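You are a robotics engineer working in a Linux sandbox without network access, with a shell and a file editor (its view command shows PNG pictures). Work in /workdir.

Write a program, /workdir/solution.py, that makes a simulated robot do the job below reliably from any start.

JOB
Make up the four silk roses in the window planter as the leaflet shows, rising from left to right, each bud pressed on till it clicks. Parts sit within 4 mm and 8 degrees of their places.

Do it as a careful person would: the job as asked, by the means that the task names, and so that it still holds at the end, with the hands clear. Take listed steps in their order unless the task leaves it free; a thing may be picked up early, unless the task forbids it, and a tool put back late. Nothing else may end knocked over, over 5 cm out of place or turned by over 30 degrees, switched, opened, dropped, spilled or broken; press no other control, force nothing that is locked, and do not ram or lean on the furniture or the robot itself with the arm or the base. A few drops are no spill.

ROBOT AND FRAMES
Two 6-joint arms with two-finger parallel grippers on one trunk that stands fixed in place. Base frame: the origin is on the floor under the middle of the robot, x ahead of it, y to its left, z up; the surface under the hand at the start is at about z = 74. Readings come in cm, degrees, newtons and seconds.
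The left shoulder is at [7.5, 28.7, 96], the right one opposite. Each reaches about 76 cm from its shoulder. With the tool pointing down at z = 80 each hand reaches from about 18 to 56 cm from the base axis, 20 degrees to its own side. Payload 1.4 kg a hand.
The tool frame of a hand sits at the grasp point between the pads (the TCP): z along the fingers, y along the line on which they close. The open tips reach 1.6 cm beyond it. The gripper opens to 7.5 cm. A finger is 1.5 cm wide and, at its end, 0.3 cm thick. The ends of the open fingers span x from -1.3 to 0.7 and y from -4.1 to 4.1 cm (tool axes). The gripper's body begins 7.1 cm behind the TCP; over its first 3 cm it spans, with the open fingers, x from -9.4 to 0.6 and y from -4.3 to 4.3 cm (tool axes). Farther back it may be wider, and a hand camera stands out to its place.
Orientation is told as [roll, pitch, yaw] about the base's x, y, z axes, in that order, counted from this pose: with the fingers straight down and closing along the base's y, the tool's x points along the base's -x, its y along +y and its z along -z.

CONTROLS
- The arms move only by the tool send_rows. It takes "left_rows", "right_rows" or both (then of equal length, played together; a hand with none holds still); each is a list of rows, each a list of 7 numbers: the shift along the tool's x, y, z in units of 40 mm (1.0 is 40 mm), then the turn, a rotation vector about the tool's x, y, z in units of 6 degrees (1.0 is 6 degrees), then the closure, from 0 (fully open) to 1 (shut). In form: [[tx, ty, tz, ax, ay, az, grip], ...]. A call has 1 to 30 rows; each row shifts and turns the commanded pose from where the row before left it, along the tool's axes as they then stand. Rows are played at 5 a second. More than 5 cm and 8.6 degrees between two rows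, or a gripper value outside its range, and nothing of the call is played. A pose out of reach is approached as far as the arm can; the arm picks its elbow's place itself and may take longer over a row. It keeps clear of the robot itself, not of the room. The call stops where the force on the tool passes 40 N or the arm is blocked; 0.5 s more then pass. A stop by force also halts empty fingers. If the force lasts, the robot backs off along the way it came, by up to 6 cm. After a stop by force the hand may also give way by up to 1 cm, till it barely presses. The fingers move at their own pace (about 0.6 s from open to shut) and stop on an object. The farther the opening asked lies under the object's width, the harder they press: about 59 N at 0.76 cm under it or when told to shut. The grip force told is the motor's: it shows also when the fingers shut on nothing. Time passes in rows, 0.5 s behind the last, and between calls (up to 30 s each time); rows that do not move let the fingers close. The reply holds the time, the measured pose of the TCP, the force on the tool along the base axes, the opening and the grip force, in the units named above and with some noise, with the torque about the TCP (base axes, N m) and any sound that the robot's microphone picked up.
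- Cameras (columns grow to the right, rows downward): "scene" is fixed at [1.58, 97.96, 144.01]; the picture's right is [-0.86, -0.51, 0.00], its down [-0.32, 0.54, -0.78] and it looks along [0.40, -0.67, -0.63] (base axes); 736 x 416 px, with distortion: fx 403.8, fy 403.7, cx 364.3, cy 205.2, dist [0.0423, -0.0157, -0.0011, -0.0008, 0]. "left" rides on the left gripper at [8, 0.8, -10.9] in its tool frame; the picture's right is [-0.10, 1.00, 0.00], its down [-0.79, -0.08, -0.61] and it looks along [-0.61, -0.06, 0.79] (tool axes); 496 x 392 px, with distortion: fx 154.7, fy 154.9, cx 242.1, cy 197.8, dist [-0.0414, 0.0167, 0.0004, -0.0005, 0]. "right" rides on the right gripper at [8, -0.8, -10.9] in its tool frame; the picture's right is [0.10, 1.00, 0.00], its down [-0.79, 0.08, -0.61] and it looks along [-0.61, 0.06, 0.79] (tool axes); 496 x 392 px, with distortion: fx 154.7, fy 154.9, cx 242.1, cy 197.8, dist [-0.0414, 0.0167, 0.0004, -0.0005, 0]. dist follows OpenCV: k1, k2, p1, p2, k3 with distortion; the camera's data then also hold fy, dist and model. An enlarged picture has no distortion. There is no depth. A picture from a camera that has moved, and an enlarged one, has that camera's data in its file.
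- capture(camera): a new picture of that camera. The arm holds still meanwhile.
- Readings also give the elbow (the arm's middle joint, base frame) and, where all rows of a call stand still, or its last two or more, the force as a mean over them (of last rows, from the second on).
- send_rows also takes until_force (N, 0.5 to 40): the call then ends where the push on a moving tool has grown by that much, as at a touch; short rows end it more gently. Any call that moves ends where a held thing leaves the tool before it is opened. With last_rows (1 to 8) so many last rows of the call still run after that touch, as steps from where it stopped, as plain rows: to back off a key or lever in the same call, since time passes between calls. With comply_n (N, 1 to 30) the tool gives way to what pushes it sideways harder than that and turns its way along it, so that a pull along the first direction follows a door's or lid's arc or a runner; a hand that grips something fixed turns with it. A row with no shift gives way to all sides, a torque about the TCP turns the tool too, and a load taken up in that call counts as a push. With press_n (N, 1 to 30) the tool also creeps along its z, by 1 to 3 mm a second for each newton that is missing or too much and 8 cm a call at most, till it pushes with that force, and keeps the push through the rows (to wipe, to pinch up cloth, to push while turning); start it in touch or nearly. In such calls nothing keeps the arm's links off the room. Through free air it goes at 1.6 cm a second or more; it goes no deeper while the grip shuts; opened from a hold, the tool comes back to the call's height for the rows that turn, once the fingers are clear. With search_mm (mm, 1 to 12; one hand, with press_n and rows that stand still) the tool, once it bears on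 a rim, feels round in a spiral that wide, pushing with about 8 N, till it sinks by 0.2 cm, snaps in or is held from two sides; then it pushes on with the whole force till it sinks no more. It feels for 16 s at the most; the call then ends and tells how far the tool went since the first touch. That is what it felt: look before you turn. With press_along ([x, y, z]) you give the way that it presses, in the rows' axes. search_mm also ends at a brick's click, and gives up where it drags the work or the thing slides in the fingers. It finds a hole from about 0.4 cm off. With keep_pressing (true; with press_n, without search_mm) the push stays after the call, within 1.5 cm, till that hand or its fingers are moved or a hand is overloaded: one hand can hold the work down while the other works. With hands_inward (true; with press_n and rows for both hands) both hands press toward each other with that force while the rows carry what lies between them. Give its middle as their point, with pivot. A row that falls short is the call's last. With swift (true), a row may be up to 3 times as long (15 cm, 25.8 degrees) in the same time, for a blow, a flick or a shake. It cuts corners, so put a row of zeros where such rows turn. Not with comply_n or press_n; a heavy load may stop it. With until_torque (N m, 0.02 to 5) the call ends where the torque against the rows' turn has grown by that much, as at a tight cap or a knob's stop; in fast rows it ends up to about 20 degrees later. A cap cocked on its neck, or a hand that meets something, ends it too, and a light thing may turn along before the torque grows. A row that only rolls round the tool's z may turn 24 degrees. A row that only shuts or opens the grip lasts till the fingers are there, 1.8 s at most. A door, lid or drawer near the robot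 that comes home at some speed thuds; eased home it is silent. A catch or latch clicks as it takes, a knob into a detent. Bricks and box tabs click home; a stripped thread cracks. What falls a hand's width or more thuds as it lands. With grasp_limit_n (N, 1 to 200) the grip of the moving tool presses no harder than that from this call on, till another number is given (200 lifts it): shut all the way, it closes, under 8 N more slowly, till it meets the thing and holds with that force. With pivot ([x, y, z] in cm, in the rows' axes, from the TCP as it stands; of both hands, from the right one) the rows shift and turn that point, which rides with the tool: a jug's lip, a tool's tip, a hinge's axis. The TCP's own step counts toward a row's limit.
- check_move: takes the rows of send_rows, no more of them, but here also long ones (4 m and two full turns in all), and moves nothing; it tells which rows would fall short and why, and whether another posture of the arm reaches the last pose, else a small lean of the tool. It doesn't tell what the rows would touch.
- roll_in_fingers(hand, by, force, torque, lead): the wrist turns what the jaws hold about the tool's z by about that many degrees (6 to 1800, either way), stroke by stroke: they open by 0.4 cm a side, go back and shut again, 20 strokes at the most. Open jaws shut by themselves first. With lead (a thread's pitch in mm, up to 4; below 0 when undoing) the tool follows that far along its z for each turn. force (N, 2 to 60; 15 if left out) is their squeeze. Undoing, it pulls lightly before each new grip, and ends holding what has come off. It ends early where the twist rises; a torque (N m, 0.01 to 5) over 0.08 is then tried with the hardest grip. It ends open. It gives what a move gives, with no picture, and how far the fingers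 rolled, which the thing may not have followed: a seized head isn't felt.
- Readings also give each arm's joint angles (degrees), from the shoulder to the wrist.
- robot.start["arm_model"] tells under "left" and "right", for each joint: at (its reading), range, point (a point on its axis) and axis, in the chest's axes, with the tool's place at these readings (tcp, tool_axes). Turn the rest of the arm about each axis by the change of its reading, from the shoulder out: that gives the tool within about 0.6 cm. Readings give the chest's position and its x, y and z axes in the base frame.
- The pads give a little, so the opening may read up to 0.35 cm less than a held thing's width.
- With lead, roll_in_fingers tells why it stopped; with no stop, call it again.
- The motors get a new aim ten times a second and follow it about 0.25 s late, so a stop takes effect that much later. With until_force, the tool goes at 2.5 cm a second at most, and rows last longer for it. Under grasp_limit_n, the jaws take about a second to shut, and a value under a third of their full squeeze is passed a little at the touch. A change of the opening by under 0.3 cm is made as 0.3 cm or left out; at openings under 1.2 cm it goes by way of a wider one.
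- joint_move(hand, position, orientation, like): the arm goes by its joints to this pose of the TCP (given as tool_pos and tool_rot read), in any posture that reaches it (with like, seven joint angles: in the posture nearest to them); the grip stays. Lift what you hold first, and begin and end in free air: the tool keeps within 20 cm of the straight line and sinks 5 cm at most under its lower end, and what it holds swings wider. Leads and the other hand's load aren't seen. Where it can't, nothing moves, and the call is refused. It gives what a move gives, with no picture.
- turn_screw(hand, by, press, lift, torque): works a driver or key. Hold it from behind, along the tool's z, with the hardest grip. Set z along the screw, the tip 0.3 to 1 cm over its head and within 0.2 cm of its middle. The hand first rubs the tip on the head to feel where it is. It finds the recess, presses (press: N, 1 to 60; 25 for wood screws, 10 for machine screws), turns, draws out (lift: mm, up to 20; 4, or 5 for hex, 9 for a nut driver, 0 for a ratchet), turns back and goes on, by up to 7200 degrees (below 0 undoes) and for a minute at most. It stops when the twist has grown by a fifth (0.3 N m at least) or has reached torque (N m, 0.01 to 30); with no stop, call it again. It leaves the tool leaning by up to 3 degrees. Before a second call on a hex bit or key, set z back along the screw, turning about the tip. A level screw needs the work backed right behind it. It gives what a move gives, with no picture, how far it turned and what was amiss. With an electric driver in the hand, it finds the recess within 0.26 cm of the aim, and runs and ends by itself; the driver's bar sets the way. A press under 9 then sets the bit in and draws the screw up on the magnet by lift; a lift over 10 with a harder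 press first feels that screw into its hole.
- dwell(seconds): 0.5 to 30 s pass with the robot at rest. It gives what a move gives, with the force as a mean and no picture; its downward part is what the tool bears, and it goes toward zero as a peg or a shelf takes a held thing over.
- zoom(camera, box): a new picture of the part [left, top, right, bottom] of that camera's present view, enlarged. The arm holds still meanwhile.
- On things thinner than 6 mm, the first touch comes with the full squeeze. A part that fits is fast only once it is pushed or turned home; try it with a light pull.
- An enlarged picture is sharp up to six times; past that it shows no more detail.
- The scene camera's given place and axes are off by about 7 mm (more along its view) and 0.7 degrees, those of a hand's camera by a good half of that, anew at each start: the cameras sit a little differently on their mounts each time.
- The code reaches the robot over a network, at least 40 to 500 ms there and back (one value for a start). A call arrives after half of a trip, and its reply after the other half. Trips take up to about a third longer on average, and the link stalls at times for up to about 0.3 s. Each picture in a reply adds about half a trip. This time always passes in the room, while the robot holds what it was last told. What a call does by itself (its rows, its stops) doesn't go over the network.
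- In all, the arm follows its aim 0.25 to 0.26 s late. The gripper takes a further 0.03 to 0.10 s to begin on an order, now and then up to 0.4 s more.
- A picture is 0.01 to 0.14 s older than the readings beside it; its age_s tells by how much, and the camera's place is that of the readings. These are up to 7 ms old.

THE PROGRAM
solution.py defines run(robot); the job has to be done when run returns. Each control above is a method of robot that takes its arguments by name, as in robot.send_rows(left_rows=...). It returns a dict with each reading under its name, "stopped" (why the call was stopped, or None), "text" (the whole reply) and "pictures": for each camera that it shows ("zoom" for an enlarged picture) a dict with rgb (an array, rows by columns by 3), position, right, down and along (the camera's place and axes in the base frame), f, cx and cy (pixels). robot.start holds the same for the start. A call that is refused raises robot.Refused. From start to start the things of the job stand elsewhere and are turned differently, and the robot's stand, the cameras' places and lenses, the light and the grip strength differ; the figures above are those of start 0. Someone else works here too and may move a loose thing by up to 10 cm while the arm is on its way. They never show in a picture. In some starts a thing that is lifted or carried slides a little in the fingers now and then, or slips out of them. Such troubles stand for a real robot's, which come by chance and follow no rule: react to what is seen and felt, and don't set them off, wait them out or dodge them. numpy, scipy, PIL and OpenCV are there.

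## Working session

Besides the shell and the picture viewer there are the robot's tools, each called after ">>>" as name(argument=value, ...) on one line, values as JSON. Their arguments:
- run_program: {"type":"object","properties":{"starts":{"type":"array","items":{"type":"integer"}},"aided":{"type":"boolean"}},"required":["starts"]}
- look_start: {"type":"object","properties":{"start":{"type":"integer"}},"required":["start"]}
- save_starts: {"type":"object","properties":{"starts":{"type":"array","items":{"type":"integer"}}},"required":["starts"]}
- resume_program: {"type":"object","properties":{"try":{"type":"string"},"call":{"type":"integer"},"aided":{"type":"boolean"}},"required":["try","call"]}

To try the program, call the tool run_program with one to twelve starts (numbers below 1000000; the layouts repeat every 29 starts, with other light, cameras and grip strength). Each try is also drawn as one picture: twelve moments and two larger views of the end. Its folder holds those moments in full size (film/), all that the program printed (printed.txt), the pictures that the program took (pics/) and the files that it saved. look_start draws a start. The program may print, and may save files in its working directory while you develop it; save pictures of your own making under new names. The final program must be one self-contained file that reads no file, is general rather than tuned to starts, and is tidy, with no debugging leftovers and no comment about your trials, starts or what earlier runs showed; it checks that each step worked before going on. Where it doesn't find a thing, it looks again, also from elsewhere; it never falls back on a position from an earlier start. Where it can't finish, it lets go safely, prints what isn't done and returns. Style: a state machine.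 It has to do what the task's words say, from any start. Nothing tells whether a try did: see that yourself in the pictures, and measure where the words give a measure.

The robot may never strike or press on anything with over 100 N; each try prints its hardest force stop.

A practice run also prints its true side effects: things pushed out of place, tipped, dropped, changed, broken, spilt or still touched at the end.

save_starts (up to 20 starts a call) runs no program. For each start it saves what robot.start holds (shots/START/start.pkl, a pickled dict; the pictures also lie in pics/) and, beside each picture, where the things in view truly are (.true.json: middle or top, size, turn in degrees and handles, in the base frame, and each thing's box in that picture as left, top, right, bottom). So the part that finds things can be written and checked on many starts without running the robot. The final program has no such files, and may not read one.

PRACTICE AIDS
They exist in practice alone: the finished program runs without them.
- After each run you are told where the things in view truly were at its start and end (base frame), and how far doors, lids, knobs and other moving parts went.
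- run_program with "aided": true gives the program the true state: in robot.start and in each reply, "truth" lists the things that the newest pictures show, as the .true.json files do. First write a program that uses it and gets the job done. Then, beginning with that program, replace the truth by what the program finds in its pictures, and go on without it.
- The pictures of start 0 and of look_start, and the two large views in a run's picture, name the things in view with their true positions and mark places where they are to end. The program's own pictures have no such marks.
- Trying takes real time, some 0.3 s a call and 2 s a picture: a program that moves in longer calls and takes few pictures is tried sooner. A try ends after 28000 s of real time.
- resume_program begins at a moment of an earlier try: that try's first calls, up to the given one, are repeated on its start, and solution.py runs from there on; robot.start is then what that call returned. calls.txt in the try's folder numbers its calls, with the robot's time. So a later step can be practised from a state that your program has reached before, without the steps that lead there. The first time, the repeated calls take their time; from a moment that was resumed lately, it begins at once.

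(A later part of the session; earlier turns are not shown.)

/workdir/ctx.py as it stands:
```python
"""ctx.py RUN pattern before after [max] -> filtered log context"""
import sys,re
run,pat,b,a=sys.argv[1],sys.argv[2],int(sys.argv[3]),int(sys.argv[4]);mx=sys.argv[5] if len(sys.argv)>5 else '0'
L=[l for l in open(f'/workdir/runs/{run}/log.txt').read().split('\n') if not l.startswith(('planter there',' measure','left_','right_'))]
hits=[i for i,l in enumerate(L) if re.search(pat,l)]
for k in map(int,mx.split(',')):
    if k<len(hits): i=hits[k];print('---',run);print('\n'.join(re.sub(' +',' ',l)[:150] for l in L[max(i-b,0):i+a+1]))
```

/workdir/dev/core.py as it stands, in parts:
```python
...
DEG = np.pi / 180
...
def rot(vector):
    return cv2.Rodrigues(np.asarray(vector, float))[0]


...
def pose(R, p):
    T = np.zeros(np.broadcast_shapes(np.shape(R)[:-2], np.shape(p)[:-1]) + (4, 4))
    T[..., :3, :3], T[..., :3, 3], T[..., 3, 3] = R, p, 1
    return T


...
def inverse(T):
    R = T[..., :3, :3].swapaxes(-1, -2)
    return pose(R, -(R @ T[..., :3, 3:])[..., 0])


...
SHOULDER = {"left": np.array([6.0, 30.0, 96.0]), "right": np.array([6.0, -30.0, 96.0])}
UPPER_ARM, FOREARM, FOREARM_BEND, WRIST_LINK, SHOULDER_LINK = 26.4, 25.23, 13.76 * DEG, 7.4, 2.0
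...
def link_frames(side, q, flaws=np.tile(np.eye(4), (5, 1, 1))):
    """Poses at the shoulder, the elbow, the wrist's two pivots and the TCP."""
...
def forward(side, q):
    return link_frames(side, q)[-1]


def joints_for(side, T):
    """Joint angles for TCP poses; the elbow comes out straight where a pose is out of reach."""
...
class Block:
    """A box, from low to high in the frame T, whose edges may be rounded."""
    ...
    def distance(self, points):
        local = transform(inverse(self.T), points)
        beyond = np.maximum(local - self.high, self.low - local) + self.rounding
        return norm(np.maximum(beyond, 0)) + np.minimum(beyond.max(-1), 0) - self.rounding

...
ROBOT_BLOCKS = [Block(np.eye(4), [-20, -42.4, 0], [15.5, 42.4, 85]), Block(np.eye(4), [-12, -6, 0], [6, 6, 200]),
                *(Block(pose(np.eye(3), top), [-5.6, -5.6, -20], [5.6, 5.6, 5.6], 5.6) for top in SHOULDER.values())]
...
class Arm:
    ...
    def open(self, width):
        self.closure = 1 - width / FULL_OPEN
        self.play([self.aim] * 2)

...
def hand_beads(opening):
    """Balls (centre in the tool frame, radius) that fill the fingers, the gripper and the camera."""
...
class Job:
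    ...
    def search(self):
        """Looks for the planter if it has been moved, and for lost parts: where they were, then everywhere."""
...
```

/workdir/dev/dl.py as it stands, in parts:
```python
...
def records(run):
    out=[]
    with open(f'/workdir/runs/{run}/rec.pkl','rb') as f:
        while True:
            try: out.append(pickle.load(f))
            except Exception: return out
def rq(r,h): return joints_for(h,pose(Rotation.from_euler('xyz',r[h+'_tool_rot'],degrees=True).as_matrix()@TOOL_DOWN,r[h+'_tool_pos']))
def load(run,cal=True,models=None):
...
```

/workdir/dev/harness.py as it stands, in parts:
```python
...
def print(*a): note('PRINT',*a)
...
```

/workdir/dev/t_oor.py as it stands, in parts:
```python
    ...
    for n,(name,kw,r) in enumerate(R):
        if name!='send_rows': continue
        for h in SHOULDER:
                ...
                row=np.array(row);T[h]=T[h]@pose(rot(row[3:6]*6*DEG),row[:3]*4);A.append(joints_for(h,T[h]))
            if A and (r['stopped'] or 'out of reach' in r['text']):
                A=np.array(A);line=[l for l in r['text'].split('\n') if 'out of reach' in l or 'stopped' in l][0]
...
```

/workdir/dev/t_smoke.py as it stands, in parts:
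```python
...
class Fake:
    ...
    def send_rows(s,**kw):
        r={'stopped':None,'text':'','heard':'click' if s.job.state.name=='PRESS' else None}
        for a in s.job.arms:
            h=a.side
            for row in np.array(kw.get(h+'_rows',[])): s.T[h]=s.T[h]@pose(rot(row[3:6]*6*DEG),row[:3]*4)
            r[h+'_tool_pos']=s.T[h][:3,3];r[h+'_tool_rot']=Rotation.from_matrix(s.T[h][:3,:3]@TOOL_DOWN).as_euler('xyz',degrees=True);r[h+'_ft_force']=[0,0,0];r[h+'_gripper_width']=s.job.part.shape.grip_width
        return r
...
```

```bash
cd /workdir/dev && cat t_body.py exp_check.py; cat t_body2.py | head -30
```

```text
from dl import *
import re
Q=[];lab=[];grp=[];sd=[]
for s in (0,3,8):
  for side,path,r in pickle.load(open(f'../runs/015_start{s}/chk.pkl','rb')):
    m=re.search(r"\(row (\d+): the arm would meet the robot",r['text'])
    if m:
        k=int(m.group(1))
        if k>9: Q+=[path[k-1],path[k]];lab+=[0,1];grp+=[s,s];sd+=[side]*2
    elif 'every row' in r['text']: Q.append(path[-1]);lab.append(0);grp.append(s);sd.append(side)
Q,lab,grp,sd=map(np.array,(Q,lab,grp,sd))
M={h:ArmModel(h) for h in SHOULDER}
TT=np.array([forward(h,q) for h,q in zip(sd,Q)])
C=np.array([body_beads(M[h],T,7.5)[0] for h,T in zip(sd,TT)]);rad=body_beads(M['left'],TT[0],7.5)[1]
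C[sd=='right',:,1]*=-1
if __name__=='__main__':
    print(len(Q),lab.sum())
    groups={'finger':range(0,44),'body':range(44,53),'motor':(53,54),'cam':(58,),'wrist':(66,67,68)}
    ims=[]
    for name,idx in groups.items():
        P=C[lab==0][:,list(idx)].reshape(-1,3);col=[]
        for z0,z1 in ((74,80),(80,87),(87,92),(92,97),(97,112)):
            im=np.full((130,270,3),255,np.uint8)
            for x in (0,10,20): im[int((28-x)*4)]=(200,200,200)
            for y in range(-20,70,10): im[:,int((70-y)*3)-1]=(200,200,200) if y else (255,0,0)
            for p in P[(P[:,2]>z0)&(P[:,2]<z1)]: cv2.circle(im,(int((70-p[1])*3),int((28-p[0])*4)),1 if len(idx)<4 else 0,(0,120,0),-1)
            ims.append(text(im,f'{name} z{z0}-{z1}',125))
    mont(ims,5)
def run(robot):
    import pickle
    arms=[Arm(robot,s) for s in SHOULDER];arms[0].other,arms[1].other=arms[::-1]
    for a in arms: a.follow(np.linspace(a.q,PARKED[a.side],20)[1:],3.0)
    rng=np.random.default_rng(int(abs(robot.start['left_tool_pos'][0])*1000));out=[]
    for k in range(500):
        a=arms[k%2];sg=1 if a.side=='left' else -1
        while True:
            p=rng.uniform([10,-15,75],[34,62,92])*[1,sg,1]
            R=about(2,rng.uniform(-np.pi,np.pi))@about(1,rng.uniform(-80,50)*DEG)@about(0,rng.normal()*8*DEG)@TOOL_DOWN
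            q=joints_for(a.side,pose(R,p))
            if ((q>JOINT_LOW)&(q<JOINT_HIGH)).all():
                c,r=body_beads(a.model,pose(R,p),7.5)
                if min((b.distance(c)-r).min() for b in ROBOT_BLOCKS)<1 or q[2]>138*DEG: break
        far=q.copy();far[0]*=0.55;far[1]+=5*DEG;far[2]=max(far[2]-35*DEG,40*DEG)
        path=np.vstack([np.linspace(a.aim,far,9),np.linspace(far,q,23)[1:]])
        poses=forward(a.side,path);steps=inverse(poses[:-1])@poses[1:]
        rows=np.c_[steps[:,:3,3]/4,rotvec(steps[:,:3,:3])/(6*DEG),np.zeros(30)]
        try: r=robot.check_move(**{a.side+'_rows':rows.tolist()})
        except robot.Refused as e: r={'text':'REFUSED '+str(e)}
        out.append((a.side,path,r))
    pickle.dump(out,open('chk.pkl','wb'))
from t_body import *
from scipy.optimize import minimize
G=np.r_[np.zeros(24),np.ones(12),np.full(8,2),np.full(9,3),4,4,5,5,5,6,np.full(7,7),8,8,8].astype(int)
use=G!=7
E=np.array([link_frames(h,q)[1][:3,3] for h,q in zip(sd,Q)]);S=np.array([link_frames(h,q)[0][:3,3] for h,q in zip(sd,Q)]);E[sd=='right',1]*=-1;S[sd=='right',1]*=-1
Cu=C[:,use];d=E-S;t=np.clip(((Cu-S[:,None])*d[:,None]).sum(-1)/26.4**2,0,1);UA=norm(Cu-S[:,None]-t[...,None]*d[:,None])
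def parts(p):
    r=(rad+np.r_[0,p[9:17]][G])[use]
    plate=Block(np.eye(4),[-20,-p[1],p[8]],[p[0],p[1],p[2]]).distance(Cu)-p[3]
    col=np.hypot(norm(np.stack([Cu[...,0]-6,abs(Cu[...,1])-30],-1)),np.maximum(Cu[...,2]-p[5],0))-p[4]
    mast=norm(Cu[...,:2]-[-8,0])-p[7]
    return np.stack([plate,col,UA-p[6],mast],1)-r
def gap(p): return parts(p).min((1,2))
p0=np.r_[15,41,87,1.3,7.5,97,5,10,76,np.zeros(8)]
def loss(p): return np.log1p(np.logaddexp(0,gap(p)*(2*lab-1)/0.3)).sum()+0.5*((p-p0)**2).sum()
r=minimize(loss,p0,method='L-BFGS-B',options=dict(maxiter=50,eps=1e-3));p=r.x;print(p)
g=gap(p);print('free pct',np.percentile(g[lab==0],[0,0.5,2,10]),'blocked pct',np.percentile(g[lab==1],[80,90,98,99.5,100]))
P=parts(p)
for k in range(4):
    m=(P.min(2).argmin(1)==k)&(lab==1);print(k,m.sum(),np.bincount(G[use][P[m,k].argmin(1)],minlength=9),np.percentile(g[m],[50,90,100]) if m.any() else '')
for s in (0,3,8): print(s,np.median(g[(grp==s)&(lab==1)]))
for i in np.flatnonzero((lab==1)&(g>0.8))[:12]: print(Q[i]/DEG,TT[i,:3,3],P[i].min(1),P[i].argmin(1))
```

```bash
cd /workdir/dev && cat > t_body4.py <<'EOF'
from t_body import *
import os
f='/tmp/oor.pkl'
if not os.path.exists(f):
  D=[]
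  for run in sorted(os.listdir('../runs')):
    if run[:3] not in('014','016'): continue
    R=records(run);r=R[0][2];T={h:forward(h,rq(r,h)) for h in SHOULDER}
    for n,(name,kw,r) in enumerate(R):
        if name!='send_rows': continue
        for h in SHOULDER:
            A=[joints_for(h,T[h])]
            for row in kw.get(h+'_rows',[]):
                row=np.array(row);T[h]=T[h]@pose(rot(row[3:6]*6*DEG),row[:3]*4);A.append(joints_for(h,T[h]))
            if len(A)<2: continue
            m=re.search(r"\(row (\d+): the arm would meet the robot's body; short by ([\d.]+)",r['text']);w=r[h+'_gripper_width']
            if m: D.append((h,A[int(m.group(1))],w,1,float(m.group(2)),run,n))
            elif not r['stopped'] and 'out of reach' not in r['text']: D+=[(h,q,w,0,0,run,n) for q in A[1:] if forward(h,q)[0,3]<28]
            if r['stopped'] or 'out of reach' in r['text']: T[h]=forward(h,rq(r,h))
  pickle.dump(D,open(f,'wb'))
D=pickle.load(open(f,'rb'))+[(h,q,7.5,l,0,'015',0) for h,q,l in zip(sd,Q,lab)]
F=np.array([np.array(link_frames(d[0],d[1])) for d in D]);W=np.array([d[2] for d in D]);L=np.array([d[3] for d in D]);real=np.array([d[5]!='015' for d in D])
BL=[Block(np.eye(4),[-20,-42.4,79.5],[15.5,42.4,85])]+ROBOT_BLOCKS[1:];up=Block(np.eye(4), [-4.7, -4.7, 0], [4.7, 4.7, UPPER_ARM], 4.7)
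def gaps(B,F=F):
    P=B[...,:3]@F[:,4,:3,:3].swapaxes(1,2)+F[:,4,None,:3,3];I=inverse(F[:,0])
    return np.array([b.distance(P) for b in BL]+[up.distance(P@I[:,:3,:3].swapaxes(1,2)+I[:,None,:3,3])])-B[...,3]-1
if __name__=='__main__':
  for name,B in (('actual',np.array([hand_beads(w) for w in W])),('open',hand_beads(7.5))):
    G=gaps(B);g=G.min((0,2))
    for m,t in ((real,'real'),(~real,'chk')): print(name,t,'free',np.percentile(g[m&(L==0)],[0,.1,.5,2]),'blocked',np.percentile(g[m&(L==1)],[0,10,50,90,98,100]))
  G=gaps(np.array([hand_beads(w) for w in W]))
  for i in np.flatnonzero(real&(L==1)): k,j=np.unravel_index(G[:,i].argmin(),G[:,i].shape);print(D[i][5][2:],D[i][6],f'w{W[i]:.1f} short {D[i][4]} blk {k} bead {j} gap {G[:,i].min():.1f} open {g[i]:.1f}',F[i,4,:3,3].round(1))
EOF
python t_body4.py
```

```text
actual real free [-0.24 -0.09  0.11  0.52] blocked [-1.32 -0.47  0.02  0.67  1.54  4.48]
actual chk free [-6.95 -6.84 -5.93 -2.51] blocked [-8.   -1.53 -0.62  0.03  0.51  3.9 ]
open real free [-1.2  -0.99 -0.8  -0.43] blocked [-1.76 -1.19 -0.46  0.02  0.66  3.97]
open chk free [-6.95 -6.84 -5.93 -2.51] blocked [-8.   -1.53 -0.62  0.03  0.51  3.9 ]
4_start0 295 w2.7 short 0.7 blk 0 bead 60 gap 0.5 open 0.5 [28.6 51.7 80.3]
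4_start0 609 w4.8 short 0.4 blk 0 bead 37 gap 4.5 open 4.0 [ 24.2 -10.5  77. ]
4_start3 382 w4.9 short 1.4 blk 0 bead 4 gap 0.1 open -0.7 [19.   3.6 84.9]
4_start3 562 w4.8 short 0.8 blk 0 bead 5 gap -0.1 open -0.2 [18.  -2.3 82.4]
4_start3 674 w4.8 short 1.7 blk 0 bead 4 gap -0.1 open -0.2 [17.6 -2.4 82. ]
4_start3 778 w4.8 short 0.9 blk 0 bead 4 gap -0.1 open -0.2 [17.8 -2.2 81.7]
4_start3 891 w4.8 short 0.9 blk 0 bead 5 gap -0.0 open -0.3 [17.9 -1.6 85.4]
4_start3 994 w4.8 short 1.2 blk 0 bead 4 gap -0.1 open -0.2 [17.6 -2.4 82. ]
4_start3 998 w4.8 short 0.5 blk 0 bead 5 gap -0.1 open -0.5 [18.2 -1.9 84.1]
4_start3 1139 w4.9 short 0.6 blk 0 bead 34 gap -0.3 open -1.6 [20.4 -9.8 82.1]
4_start3 1258 w4.8 short 0.6 blk 0 bead 36 gap -0.5 open -0.9 [ 22.  -10.   77.6]
4_start8 415 w4.9 short 0.5 blk 0 bead 35 gap 0.2 open -0.9 [20.3 39.  81.7]
4_start8 424 w4.9 short 0.4 blk 0 bead 42 gap 0.4 open -0.5 [20.3 38.3 81.1]
6_start17 829 w4.7 short 0.3 blk 0 bead 30 gap -0.6 open -1.8 [20.3 -1.2 79.5]
6_start17 841 w4.7 short 0.6 blk 0 bead 30 gap -0.0 open -0.6 [21.1 -2.3 79. ]
6_start17 964 w4.7 short 0.3 blk 0 bead 30 gap 0.3 open -0.6 [21.2 -2.1 78.6]
6_start17 976 w4.7 short 0.3 blk 0 bead 24 gap 0.2 open -1.1 [20.7 -2.  81.2]
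6_start17 988 w4.7 short 0.4 blk 0 bead 42 gap 0.7 open -0.3 [20.3 -2.4 80.1]
6_start2 448 w4.9 short 0.3 blk 0 bead 37 gap -0.0 open -0.7 [20.9 25.4 76.4]
6_start2 481 w4.8 short 0.3 blk 0 bead 4 gap 0.5 open -0.4 [19.5 28.2 82.2]
6_start26 587 w4.8 short 0.5 blk 0 bead 30 gap -0.5 open -1.4 [20.7 -5.2 80.1]
6_start26 599 w4.8 short 0.5 blk 0 bead 30 gap -0.1 open -0.5 [21.2 -5.8 79.6]
6_start26 611 w4.8 short 0.4 blk 0 bead 30 gap -0.0 open -0.9 [21.  -5.3 80.6]
6_start26 641 w4.8 short 0.4 blk 0 bead 12 gap 0.8 open -0.0 [ 20.3 -16.8  84.5]
6_start26 652 w4.8 short 0.4 blk 0 bead 36 gap 0.0 open -0.1 [ 20.3 -16.9  78.3]
6_start26 678 w4.8 short 0.3 blk 0 bead 0 gap 1.3 open 0.4 [ 20.5 -17.2  87. ]
6_start26 868 w4.7 short 0.4 blk 0 bead 29 gap 1.4 open 0.1 [ 21.1 -16.3  83.3]
6_start28 444 w4.8 short 0.7 blk 0 bead 5 gap 0.2 open -0.4 [18.7 13.7 82.2]
6_start28 465 w4.9 short 0.4 blk 0 bead 1 gap -0.2 open -0.6 [18.5 13.5 82.6]
6_start28 469 w4.9 short 2.0 blk 0 bead 19 gap -0.0 open -0.6 [19.2 12.9 82.5]
6_start28 475 w4.8 short 0.9 blk 0 bead 5 gap 0.4 open -0.4 [19.5 13.5 82.5]
6_start28 517 w4.9 short 0.4 blk 0 bead 1 gap -0.2 open -0.5 [18.6 13.5 82.6]
6_start28 525 w4.8 short 0.4 blk 0 bead 34 gap 0.7 open 0.0 [19.3 13.5 82. ]
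6_start28 529 w4.8 short 0.5 blk 0 bead 5 gap -0.2 open -1.2 [18.8 13.5 81.9]
6_start28 535 w4.9 short 0.5 blk 0 bead 19 gap -0.0 open -0.6 [19.1 13.3 82.8]
6_start28 566 w4.9 short 0.7 blk 0 bead 5 gap 0.6 open -0.0 [19.1 13.6 81.9]
6_start3 368 w4.9 short 0.4 blk 0 bead 30 gap -0.6 open -1.2 [19.5  6.9 79.7]
6_start3 377 w4.9 short 0.4 blk 0 bead 24 gap 0.1 open -1.0 [20.5 17.2 81.1]
6_start3 515 w4.9 short 0.9 blk 0 bead 4 gap -0.7 open -0.9 [16.8 -2.6 81.8]
6_start3 519 w4.9 short 1.3 blk 0 bead 5 gap 0.0 open -0.1 [18.  -2.7 83.6]
6_start3 524 w5.1 short 1.5 blk 0 bead 4 gap 0.0 open -0.4 [18.6 -0.9 82.5]
6_start3 528 w5.1 short 0.5 blk 0 bead 5 gap 0.1 open -0.2 [18.2 -1.2 82.4]
6_start3 561 w4.9 short 1.8 blk 0 bead 5 gap -1.3 open -1.6 [17.5 -3.2 86.2]
6_start3 565 w4.9 short 2.4 blk 0 bead 5 gap -0.2 open -0.5 [17.8 -2.9 85.7]
6_start3 570 w5.1 short 1.4 blk 0 bead 4 gap 0.2 open -0.2 [18.7 -1.1 82.6]
6_start3 575 w4.9 short 0.7 blk 0 bead 3 gap 0.1 open -0.1 [17.4 -2.1 87.6]
6_start8 712 w4.8 short 1.1 blk 0 bead 35 gap 0.2 open -0.9 [19.8 39.  82.3]
6_start8 796 w4.8 short 0.5 blk 0 bead 5 gap 0.7 open 0.1 [19.4 38.5 82.4]
```

```bash
cd /workdir && for s in 3 28 26 17 8; do grep -B1 "no longer where" runs/016_start$s/log.txt | grep confirm | sed "s/^/$s /"; done; cat fm.py
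```

```text
3 confirm <0.56 7.5/12.9 d0.17 #228> [ 0.07 -0.03 -0.01]
3 confirm <0.00 0.0/12.8 d0.30 #235> [0. 0. 0.]
3 confirm <0.00 0.0/11.2 d0.30 #263> [0. 0. 0.]
3 confirm <0.00 0.0/12.5 d0.30 #297> [0. 0. 0.]
3 confirm <0.00 0.0/12.8 d0.30 #310> [0. 0. 0.]
28 confirm <0.00 0.0/13.0 d0.30 #265> [0. 0. 0.]
28 confirm <0.00 0.0/13.1 d0.30 #272> [0. 0. 0.]
28 confirm <0.00 0.0/12.8 d0.30 #283> [0. 0. 0.]
28 confirm <0.00 0.0/13.2 d0.30 #288> [0. 0. 0.]
28 confirm <0.40 5.5/13.4 d0.17 #302> [0.12 0.03 0.  ]
26 confirm <0.00 0.0/11.0 d0.30 #393> [0. 0. 0.]
26 confirm <0.45 5.1/10.8 d0.18 #406> [0.14 0.03 0.02]
26 confirm <0.27 3.4/12.1 d0.19 #413> [-0.28  0.15 -0.06]
26 confirm <0.55 6.2/10.8 d0.17 #492> [ 0.06 -0.03  0.06]
17 confirm <0.56 6.4/11.0 d0.17 #477> [-0.14  0.22 -0.04]
17 confirm <0.37 4.3/11.1 d0.19 #482> [0.06 0.18 0.03]
8 confirm <0.19 2.5/12.5 d0.19 #249> [ 0.04 -0.    0.01]
8 confirm <0.17 2.2/12.6 d0.19 #255> [ 0.08 -0.05  0.02]
8 confirm <0.11 1.3/12.3 d0.19 #265> [0.1  0.02 0.02]
"""fm.py RUN cols n1 n2.. -> pics/m.png"""
import sys,cv2,numpy as np
run,cols=sys.argv[1],int(sys.argv[2]);t=[]
for n in sys.argv[3:]:
    if ':' in n: run,n=n.split(':')
    im=cv2.imread(f'/workdir/runs/{run}/f{n}.jpg');t+=np.hsplit(im,im.shape[1]//300)
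t+=[t[0]*0]*(-len(t)%cols)
cv2.imwrite('/workdir/pics/m.png',np.vstack([np.hstack(t[i:i+cols]) for i in range(0,len(t),cols)]))
```

```bash
cd /workdir && python fm.py 016_start3 4 228 235 263 016_start28:265 302 016_start26:393 406 492 016_start17:477 482 016_start8:249 265
```

```text
(no output)
```

View /workdir/pics/m.png

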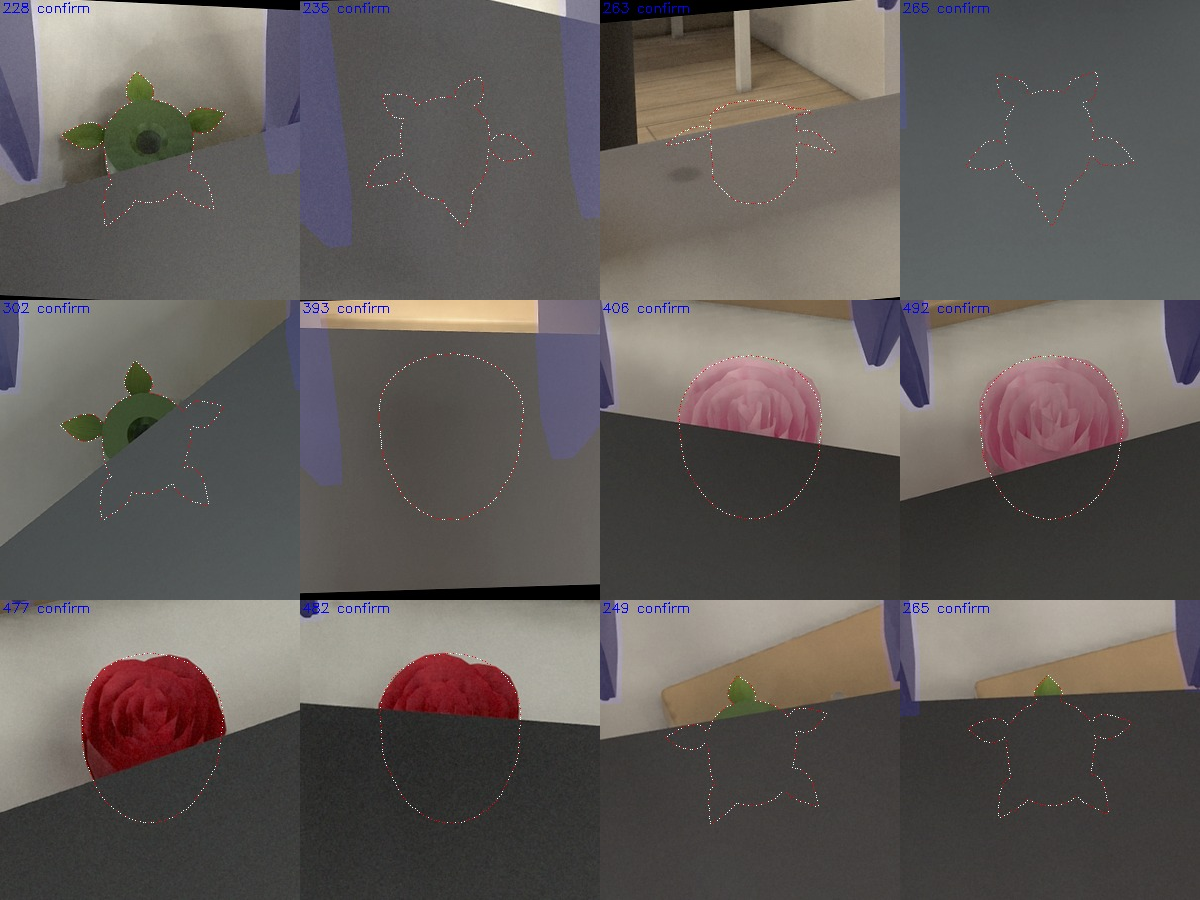

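```bash
cd /workdir && python ctx.py 016_start3 "#263" 4 9 1 | cut -c1-170; echo; python ctx.py 016_start27 "doesn't show in the hand" 18 4 1 | cut -c1-170; echo; grep -n "^choose\|^found calyx\|^carry" runs/016_start22/log.txt | head -42 | grep -v "stem\|sprig" | cut -c1-150; echo;  grep -n "^choose.*calyx\|^found calyx" runs/016_start23/log.txt | cut -c1-110 | sed -n '1,12p;27,31p'; echo; grep -n "yellow bud" runs/016_start25/log.txt | cut -c1-110
```

```text
8:found calyx [31.58 20.27 75.99] 0.00 <0.80 11.7/12.7 10.8/12.4 12.1/14.3 4.4/6.1 9.2/14.2 d0.02 #6>
9:found calyx [58.2  21.28 74.81] 0.00 <0.77 11.8/14.0 5.4/7.0 5.4/6.7 4.9/7.7 10.4/12.9 d0.04 #7>
10:found calyx [59.13  3.14 74.72] 0.00 <0.75 0.0/0.0 12.6/14.4 3.4/6.2 4.4/5.3 3.9/6.1 d0.06 #8>
11:found calyx [58.61 14.4  74.68] 0.00 <0.74 2.0/4.0 12.3/14.8 5.4/8.0 2.7/3.2 5.1/7.1 d0.05 #9>
21:choose calyx [59.13  3.14 74.72] tilt 0.00 left inf
31:found calyx [58.98  3.14 74.81] 0.00 <0.76 6.8/11.7 8.0/10.0 10.4/12.4 11.0/12.8 d0.03 #20>
33:choose calyx [58.98  3.14 74.81] tilt 0.00 left inf
43:found calyx [59.    3.2  74.85] 0.00 <0.75 5.1/11.9 10.4/11.9 8.9/9.6 10.6/12.7 d0.02 #23>
45:choose calyx [59.    3.2  74.85] tilt 0.00 left inf
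55:found calyx [58.95  3.01 74.91] 0.00 <0.62 8.5/11.8 2.2/11.7 9.8/11.9 10.5/13.6 d0.04 #26>
57:choose calyx [58.95  3.01 74.91] tilt 0.00 left inf
67:found calyx [58.99  3.21 74.71] 0.00 <0.77 7.7/12.8 11.0/12.5 10.1/13.5 12.5/14.1 d0.03 #29>
69:choose calyx [58.61 14.4  74.68] tilt 0.00 left inf
79:found calyx [58.6  14.4  74.61] 0.00 <0.66 7.2/12.2 11.3/13.0 5.2/14.5 11.3/12.8 d0.03 #32>
81:choose calyx [58.99  3.21 74.71] tilt 0.00 left inf
91:found calyx [58.96  3.19 74.79] 0.00 <0.83 10.4/11.9 9.9/12.6 11.3/14.0 11.0/12.2 d0.02 #35>
93:choose calyx [58.96  3.19 74.79] tilt 0.00 left inf
103:found calyx [58.97  3.18 74.81] 0.00 <0.80 10.1/13.5 11.4/13.0 9.8/12.6 9.8/11.6 d0.03 #38>
105:choose calyx [58.97  3.18 74.81] tilt 0.00 left inf
115:found calyx [59.18  3.14 74.73] 0.00 <0.66 10.7/14.4 4.8/13.2 10.0/12.6 7.5/9.7 d0.03 #41>
130:carry True [49.95 25.92 75.33] [ 0. -0.  1.] [ -4.95  24.4  106.81  17.27   0.96   0.07]
178:carry True [50.14 17.92 75.33] [ 0. -0.  1.] [-14.35  24.08 104.48  17.4    2.75   2.25]
222:carry True [50.51  1.92 75.33] [ 0. -0.  1.] [-31.42  34.49  78.01  32.28   1.07  -0.35]
267:carry True [50.32  9.92 75.33] [ 0. -0.  1.] [-22.51  27.72  92.57  25.45   6.18   6.79]
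313:carry True [49.95 25.92 81.13] [ 0. -0.  1.] [ -9.43  26.26 108.12  15.66 -17.53 -27.77]
360:carry True [50.14 17.92 83.13] [ 0. -0.  1.] [-16.49  24.81 106.19  15.07  -6.26 -10.39]
405:carry True [50.32  9.92 85.13] [ 0. -0.  1.] [-22.94  28.    96.37  20.55   4.03   3.23]
452:carry True [50.51  1.92 87.13] [ 0. -0.  1.] [-28.38  36.88  76.79  33.34  15.11  18.7 ]
485:choose calyx [31.58 20.27 75.99] tilt 0.00 left 1.44
506:found calyx [28.49 18.49 74.37] 177.52 <0.60 12.2/13.1 2.6/13.1 8.7/15.6 9.5/12.4 d0.03 #218>
508:choose calyx [58.2  21.28 74.81] tilt 0.00 left 5.23
522:carry True [49.95 25.92 85.13] [ 0. -0.  1.] [-4.84 35.25 83.05 46.23  1.91  0.54]
552:choose calyx [58.6  14.4  74.61] tilt 0.00 left 10.16
576:carry True [50.14 17.92 87.13] [ 0. -0.  1.] [-13.81  23.38 101.89  20.09   4.32   4.13]

4:found calyx [34.87 38.22 74.79] 0.00 <0.64 9.6/13.5 13.4/15.7 5.8/7.0 6.9/13.0 4.6/13.7 d0.03 #2>
5:found calyx [57.4  30.06 74.66] 0.00 <0.65 10.0/10.8 5.7/10.5 7.6/15.4 8.3/13.8 11.2/14.8 d0.03 #3>
10:found calyx [55.77  7.49 74.61] 0.00 <0.75 11.6/14.7 6.1/8.9 10.0/11.3 7.6/10.4 4.2/7.2 d0.03 #8>
24:found calyx [57.57 48.77 74.66] 0.00 <0.65 10.2/11.2 7.9/13.1 7.0/13.1 8.3/12.6 9.0/14.7 d0.03 #17>
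26:choose calyx [55.77  7.49 74.61] tilt 0.00 left inf
36:found calyx [55.7   7.56 74.79] 0.00 <0.69 10.7/11.8 6.8/14.3 6.1/9.4 10.6/13.2 d0.03 #20>
38:choose calyx [55.7   7.56 74.79] tilt 0.00 left inf
48:found calyx [55.75  7.62 74.9 ] 0.00 <0.75 6.6/12.7 10.1/12.7 11.1/12.8 11.3/13.4 d0.02 #23>
50:choose calyx [55.75  7.62 74.9 ] tilt 0.00 left inf
60:found calyx [55.76  7.47 74.65] 0.00 <0.74 9.1/11.3 9.5/12.0 10.9/13.5 7.5/12.8 d0.03 #26>
62:choose calyx [55.76  7.47 74.65] tilt 0.00 left inf
72:found calyx [55.87  7.72 74.72] 0.00 <0.69 9.5/12.3 11.8/13.0 2.3/11.0 10.4/12.7 d0.02 #29>
653:found calyx [55.8   7.65 74.71] 0.00 <0.76 11.8/12.8 10.0/12.6 5.5/8.1 8.4/12.6 d0.02 #281>
655:choose calyx [55.8   7.65 74.71] tilt 0.00 left 21.01

13:found yellow bud [24.84 -4.81 76.04] 180.00 <0.86 9.5/10.6 10.2/10.6 8.1/13.1 11.8/12.2 11.3/12.4 d0.02 #11
812:choose yellow bud [24.84 -4.81 76.04] tilt 180.00 left inf
813:PRINT choose: no hand can take the yellow bud
822:found yellow bud [24.7  -4.91 76.06] 180.00 <0.92 11.0/11.9 10.8/11.4 10.1/11.6 10.8/10.9 d0.03 #385>
824:choose yellow bud [24.7  -4.91 76.06] tilt 180.00 left inf
825:PRINT choose: no hand can take the yellow bud
835:found yellow bud [24.72 -4.92 75.97] 180.00 <0.86 10.7/11.5 9.0/12.1 10.8/11.5 11.1/12.9 d0.03 #388>
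837:choose yellow bud [24.72 -4.92 75.97] tilt 180.00 left inf
838:PRINT choose: no hand can take the yellow bud
847:found yellow bud [24.83 -4.84 76.07] 180.00 <0.92 11.9/12.0 12.1/12.9 10.6/11.3 10.5/12.0 d0.02 #391>
849:choose yellow bud [24.83 -4.84 76.07] tilt 180.00 left inf
850:PRINT choose: no hand can take the yellow bud
859:found yellow bud [24.78 -4.89 75.95] 180.00 <0.84 8.3/8.9 11.3/11.7 10.8/10.9 6.5/11.8 d0.03 #394>
1007:choose yellow bud [24.78 -4.89 75.95] tilt 180.00 right 26.26
1026:choose yellow bud [45.28 -0.13 75.83] tilt 86.42 left 7.33
1046:choose yellow bud [43.7   9.16 76.26] tilt 1.41 left 2.91
```

```bash
cd /workdir && grep -B9 -A16 "#263" runs/016_start3/log.txt | grep -v "poise\|viewpoint\|planter there" | cut -c1-150; echo; grep -B18 -A4 "doesn't show in the hand" runs/016_start27/log.txt | grep -v poise| cut -c1-170; echo; sed -n '485,500p' runs/016_start22/log.txt | grep -v poise| cut -c1-150
```

```text
 see <0.58 3.1/4.9 d0.15 #259> [ 0.03 -0.04  0.12]
 measure <0.75 9.1/10.9 3.1/4.9 d0.03 #260>
sits [ 0.   -0.06  0.03] [ 0.04 -0.63  3.63]
== CHOOSE call 464 t 980 cpu 121 done 10
choose calyx [19.41  6.6  74.81] tilt 0.13 right 4.01
== PICK call 464 t 980 cpu 122 done 10
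confirm <0.91 10.4/10.9 d0.17 #262> [-0.19  0.32 -0.13]
confirm <0.00 0.0/11.2 d0.30 #263> [0. 0. 0.]
PRINT pick: the calyx is no longer where it was
== RECOVER call 469 t 992 cpu 122 done 10
== SEARCH call 474 t 995 cpu 122 done 10
found calyx [25.18  1.07 74.82] 0.00 <0.72 13.3/14.5 11.7/12.6 4.7/12.6 8.9/13.5 d0.03 #266>
== CHOOSE call 485 t 1024 cpu 127 done 10
choose calyx [25.18  1.07 74.82] tilt 0.00 left 2.60
== PICK call 485 t 1024 cpu 128 done 10
confirm <0.94 11.8/12.0 d0.17 #268> [ 0.26 -0.28  0.04]

 pair <0.82 3.1/3.2 d0.14 #168> <0.94 7.6/7.6 d0.15 #169> [-0.18  0.11  0.09] [-0.25  0.16  0.12] sight [  7.77  19.42 -13.17]
 offset [-0.06  0.09 -0.05] res 0.02
 see <0.94 17.6/18.2 d0.13 #170> [-0.01  0.04 -0.04]
 see <0.83 3.8/4.0 d0.15 #171> [-0.16  0.14  0.07]
 measure <0.94 17.6/18.2 3.8/4.0 d0.04 #172>
sits [-0.06  0.09 -0.05] [ 0.11 -0.58 -0.52]
== CHOOSE call 295 t 544 cpu 66 done 7
choose leaf sprig [48.14 58.69 75.24] tilt 81.36 left 74.26
== PICK call 295 t 544 cpu 81 done 7
planter there <0.00 0.0/0.0 d0.15 #173>
confirm <0.96 23.3/23.7 d0.15 #174> [-0.25 -0.15  0.03]
confirm <0.94 24.3/25.4 d0.15 #175> [0.01 0.06 0.06]
confirm <0.95 21.7/22.2 d0.14 #176> [-0.22 -0.31 -0.05]
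at grasp [ 0.05  0.09 -0.23]
gripped 0.99 [-0.34  0.03  0.44]
slips [0.56 0.12 0.79 0.17 0.31 0.77 0.42]
 see <0.40 8.8/21.5 d0.14 #177> [-0.25  0.35 -0.12]
PRINT pick: the leaf sprig doesn't show in the hand
== RECOVER call 305 t 574 cpu 82 done 7
planter there <0.00 0.0/0.0 d0.15 #178>
planter there <0.00 0.0/0.0 d0.15 #179>
== CARRY call 310 t 577 cpu 82 done 7

choose calyx [31.58 20.27 75.99] tilt 0.00 left 1.44
== PICK call 435 t 950 cpu 164 done 8
planter there <0.81 6.4/7.4 d0.08 #211>
confirm <0.94 11.5/11.8 d0.16 #212> [0.1  0.09 0.02]
confirm <0.93 11.2/11.5 d0.16 #213> [ 0.   -0.02 -0.02]
confirm <0.91 10.7/11.2 d0.16 #214> [ 0.04 -0.06  0.  ]
at grasp [-0.15  0.05  0.26]
confirm <0.93 10.7/11.0 d0.16 #215> [ 0.02 -0.03  0.  ]
at grasp [-0.15  0.02  0.22]
gripped 1.62 [ 0.19  0.19 -0.09]
PRINT pick: the fingers have missed the calyx
== RECOVER call 447 t 977 cpu 164 done 8
planter there <0.80 6.6/7.8 d0.08 #216>
planter there <0.00 0.0/0.0 d0.15 #217>
```

```bash
cd /workdir && python fm.py 016_start27 4 174 175 176 177 016_start22:212 214 215 216 218; grep -h -B2 "missed the" runs/016*/log.txt | grep -v "^--\|PRINT"; grep -h gripped runs/016*/log.txt | awk '{print $2}' | sort -n | awk '$1>1.2 && $1<4.5' | tr '\n' ' '
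```

```text
at grasp [0.13 0.12 0.55]
gripped 1.72 [ 0.36 -0.2  -0.52]
at grasp [0.09 0.04 0.56]
gripped 2.07 [ 0.13 -0.64 -0.47]
at grasp [0.16 0.05 0.44]
gripped 2.07 [-0.17 -0.92 -0.37]
at grasp [ 0.06 -0.14  0.05]
gripped 2.07 [-0.3  -0.5   0.01]
at grasp [-0.15  0.02  0.22]
gripped 1.62 [ 0.19  0.19 -0.09]
1.62 1.72 2.07 2.07 2.07 2.96 2.96 2.97 2.98 2.98 2.98 2.98 2.98 2.99 2.99 3.00 3.00 3.00 3.00 3.00 3.00 3.00 3.00 3.01 3.01 3.02 3.03 3.03 3.04 3.04 3.04 3.04 3.04 3.04 3.04 3.05 3.05 3.06 3.06 3.06 3.06 3.07 3.07 3.07 3.11 3.12 3.18 3.21 3.30 3.30 3.30 3.30 3.30 3.30 3.31 3.31 3.31 3.31 3.31 3.31 3.32 3.32 3.32 3.32 3.32 3.32 3.32 3.32 3.32 3.33 3.33 3.33 3.33 3.33 3.33 3.33 3.33 3.33 3.33 3.33 3.33 3.33 3.33 3.34 
```

View /workdir/pics/m.png

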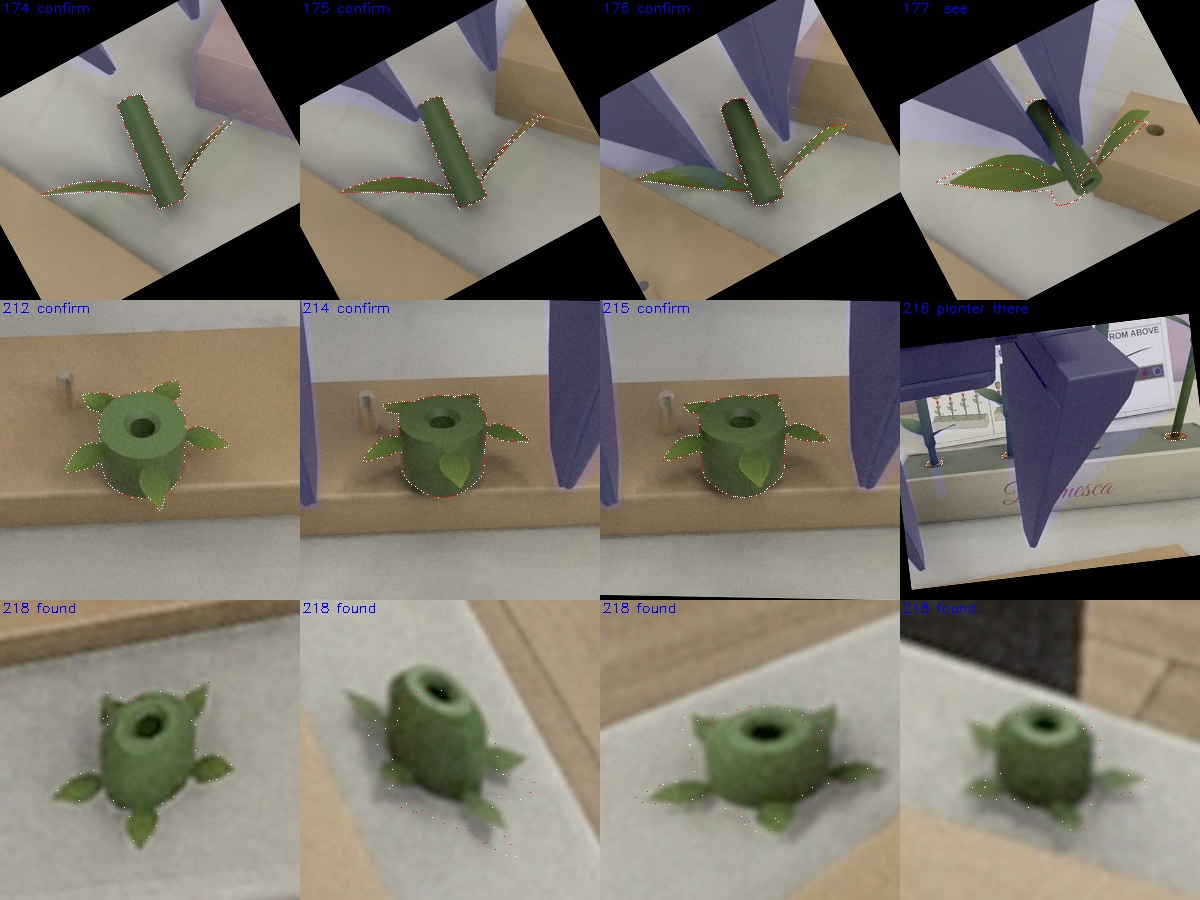

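```bash
cd /workdir && for s in 17 2 11; do echo "-- $s"; awk '/^choose/{c=$0;b=""} /^confirm/{match($0,/#[0-9]+/);n=substr($0,RSTART,RLENGTH)} /^at grasp/{b=b" "n" "substr($0,10)} /^gripped|PRINT pick/{if(c~/calyx/) print c, b, $0; b=""}' runs/016_start$s/log.txt | cut -c8-220; done
```

```text
-- 17
calyx [50.93 10.7  74.9 ] tilt 0.00 left 1.68  #210 [ 0.11 -0.02 -0.01] gripped 3.31 [-0.07  0.16  0.1 ]
calyx [50.16 21.51 74.9 ] tilt 0.00 left 1.71  #231 [ 0.11 -0.05  0.09] gripped 3.31 [-0.15 -0.01  0.04]
calyx [22.17 36.81 74.87] tilt 0.00 left 3.82  #252 [ 0.1  -0.32  0.09] #253 [ 0.13 -0.22 -0.03] gripped 3.12 [ 0.23 -0.01 -0.01]
calyx [21.66 30.36 74.92] tilt 0.00 left 22.69  #274 [0.01 0.02 0.46] #275 [ 0.09 -0.03  0.5 ] #276 [0.13 0.12 0.55] gripped 1.72 [ 0.36 -0.2  -0.52]
calyx [21.66 30.36 74.92] tilt 0.00 left 22.69  PRINT pick: the fingers have missed the calyx
calyx [21.62 29.85 74.82] tilt 0.00 left 24.55  #283 [0.02 0.01 0.48] #284 [0.06 0.06 0.54] #285 [0.09 0.04 0.56] gripped 2.07 [ 0.13 -0.64 -0.47]
calyx [21.62 29.85 74.82] tilt 0.00 left 24.55  PRINT pick: the fingers have missed the calyx
calyx [21.18 28.94 74.84] tilt 0.00 left 30.96  #295 [-0.02 -0.01  0.39] #296 [0.04 0.09 0.43] #297 [0.16 0.05 0.44] gripped 2.07 [-0.17 -0.92 -0.37]
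calyx [21.18 28.94 74.84] tilt 0.00 left 30.96  PRINT pick: the fingers have missed the calyx
calyx [21.46 27.88 74.71] tilt 0.00 left 27.44  #304 [-0.03  0.08  0.55] #305 [ 0.06 -0.01  0.61] #306 [ 0.14 -0.02  0.67] PRINT pick: the hand doesn't get down to the calyx
calyx [22.39 27.67 74.62] tilt 4.72 left 36.25  #312 [-0.06  0.02  0.4 ] #313 [-0.01  0.07  0.37] #314 [ 0.06 -0.04  0.38] gripped 2.96 [ 0.42  0.08 -0.48]
-- 2
calyx [53.87  7.14 74.85] tilt 0.00 left 2.39  #204 [ 0.09  0.2  -0.02] gripped 3.32 [0.   0.3  0.03]
calyx [51.2  33.47 74.83] tilt 0.00 left 2.46  #230 [ 0.05  0.15 -0.02] gripped 3.32 [0.01 0.2  0.07]
calyx [51.39 18.14 74.83] tilt 0.00 left 2.55  #251 [-0.04  0.09  0.04] gripped 3.32 [ 0.13 -0.06  0.07]
calyx [19.72 26.92 74.76] tilt 7.95 right 5.94  PRINT pick: the right arm was stopped: out of reach
calyx [19.43 26.9  74.87] tilt 4.29 right 8.93  #277 [ 0.06 -0.14  0.05] gripped 2.07 [-0.3  -0.5   0.01]
calyx [19.43 26.9  74.87] tilt 4.29 right 8.93  PRINT pick: the fingers have missed the calyx
calyx [19.91 28.03 74.88] tilt 0.00 left 7.95  PRINT pick: the left arm was stopped: out of reach
calyx [19.91 28.03 74.88] tilt 0.00 left 9.64  #286 [-0.28  0.06 -0.07] #287 [-0.07 -0.03 -0.17] gripped 3.32 [-0.03 -0.03  0.17]
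calyx [46.6  -2.99 74.69] tilt 0.54 right 2.91  #294 [ 0.03  0.01 -0.16] gripped 3.30 [0.07 0.03 0.14]
-- 11
calyx [55.09 21.63 74.9 ] tilt 0.00 left 1.68  #190 [-0.04  0.11  0.08] gripped 3.33 [ 0.11  0.07 -0.02]
calyx [54.6 11.2 74.9] tilt 0.00 left 1.80  #211 [-0.15  0.02 -0.03] gripped 3.33 [0.   0.   0.07]
calyx [21.57  2.46 74.81] tilt 0.00 left 4.01  #232 [ 0.27 -0.32  0.51] #233 [ 0.24 -0.29  0.49] #234 [ 0.24 -0.25  0.58] PRINT pick: the hand doesn't get down to the calyx
calyx [21.61  2.12 75.  ] tilt 0.21 right 3.55  #240 [0.14 0.06 0.03] gripped 3.30 [ 0.19 -0.03  0.04]
calyx [30.5  16.47 74.88] tilt 0.00 left 16.56  #261 [-0.08 -0.09  0.6 ] #262 [ 0.18 -0.09  0.15] gripped 3.07 [-0.18 -0.07 -0.04]
```

```bash
cd /workdir && python fm.py 016_start17 4 274 285 297 314 016_start2:277 287 016_start11:232 262
```

```text
(no output)
```

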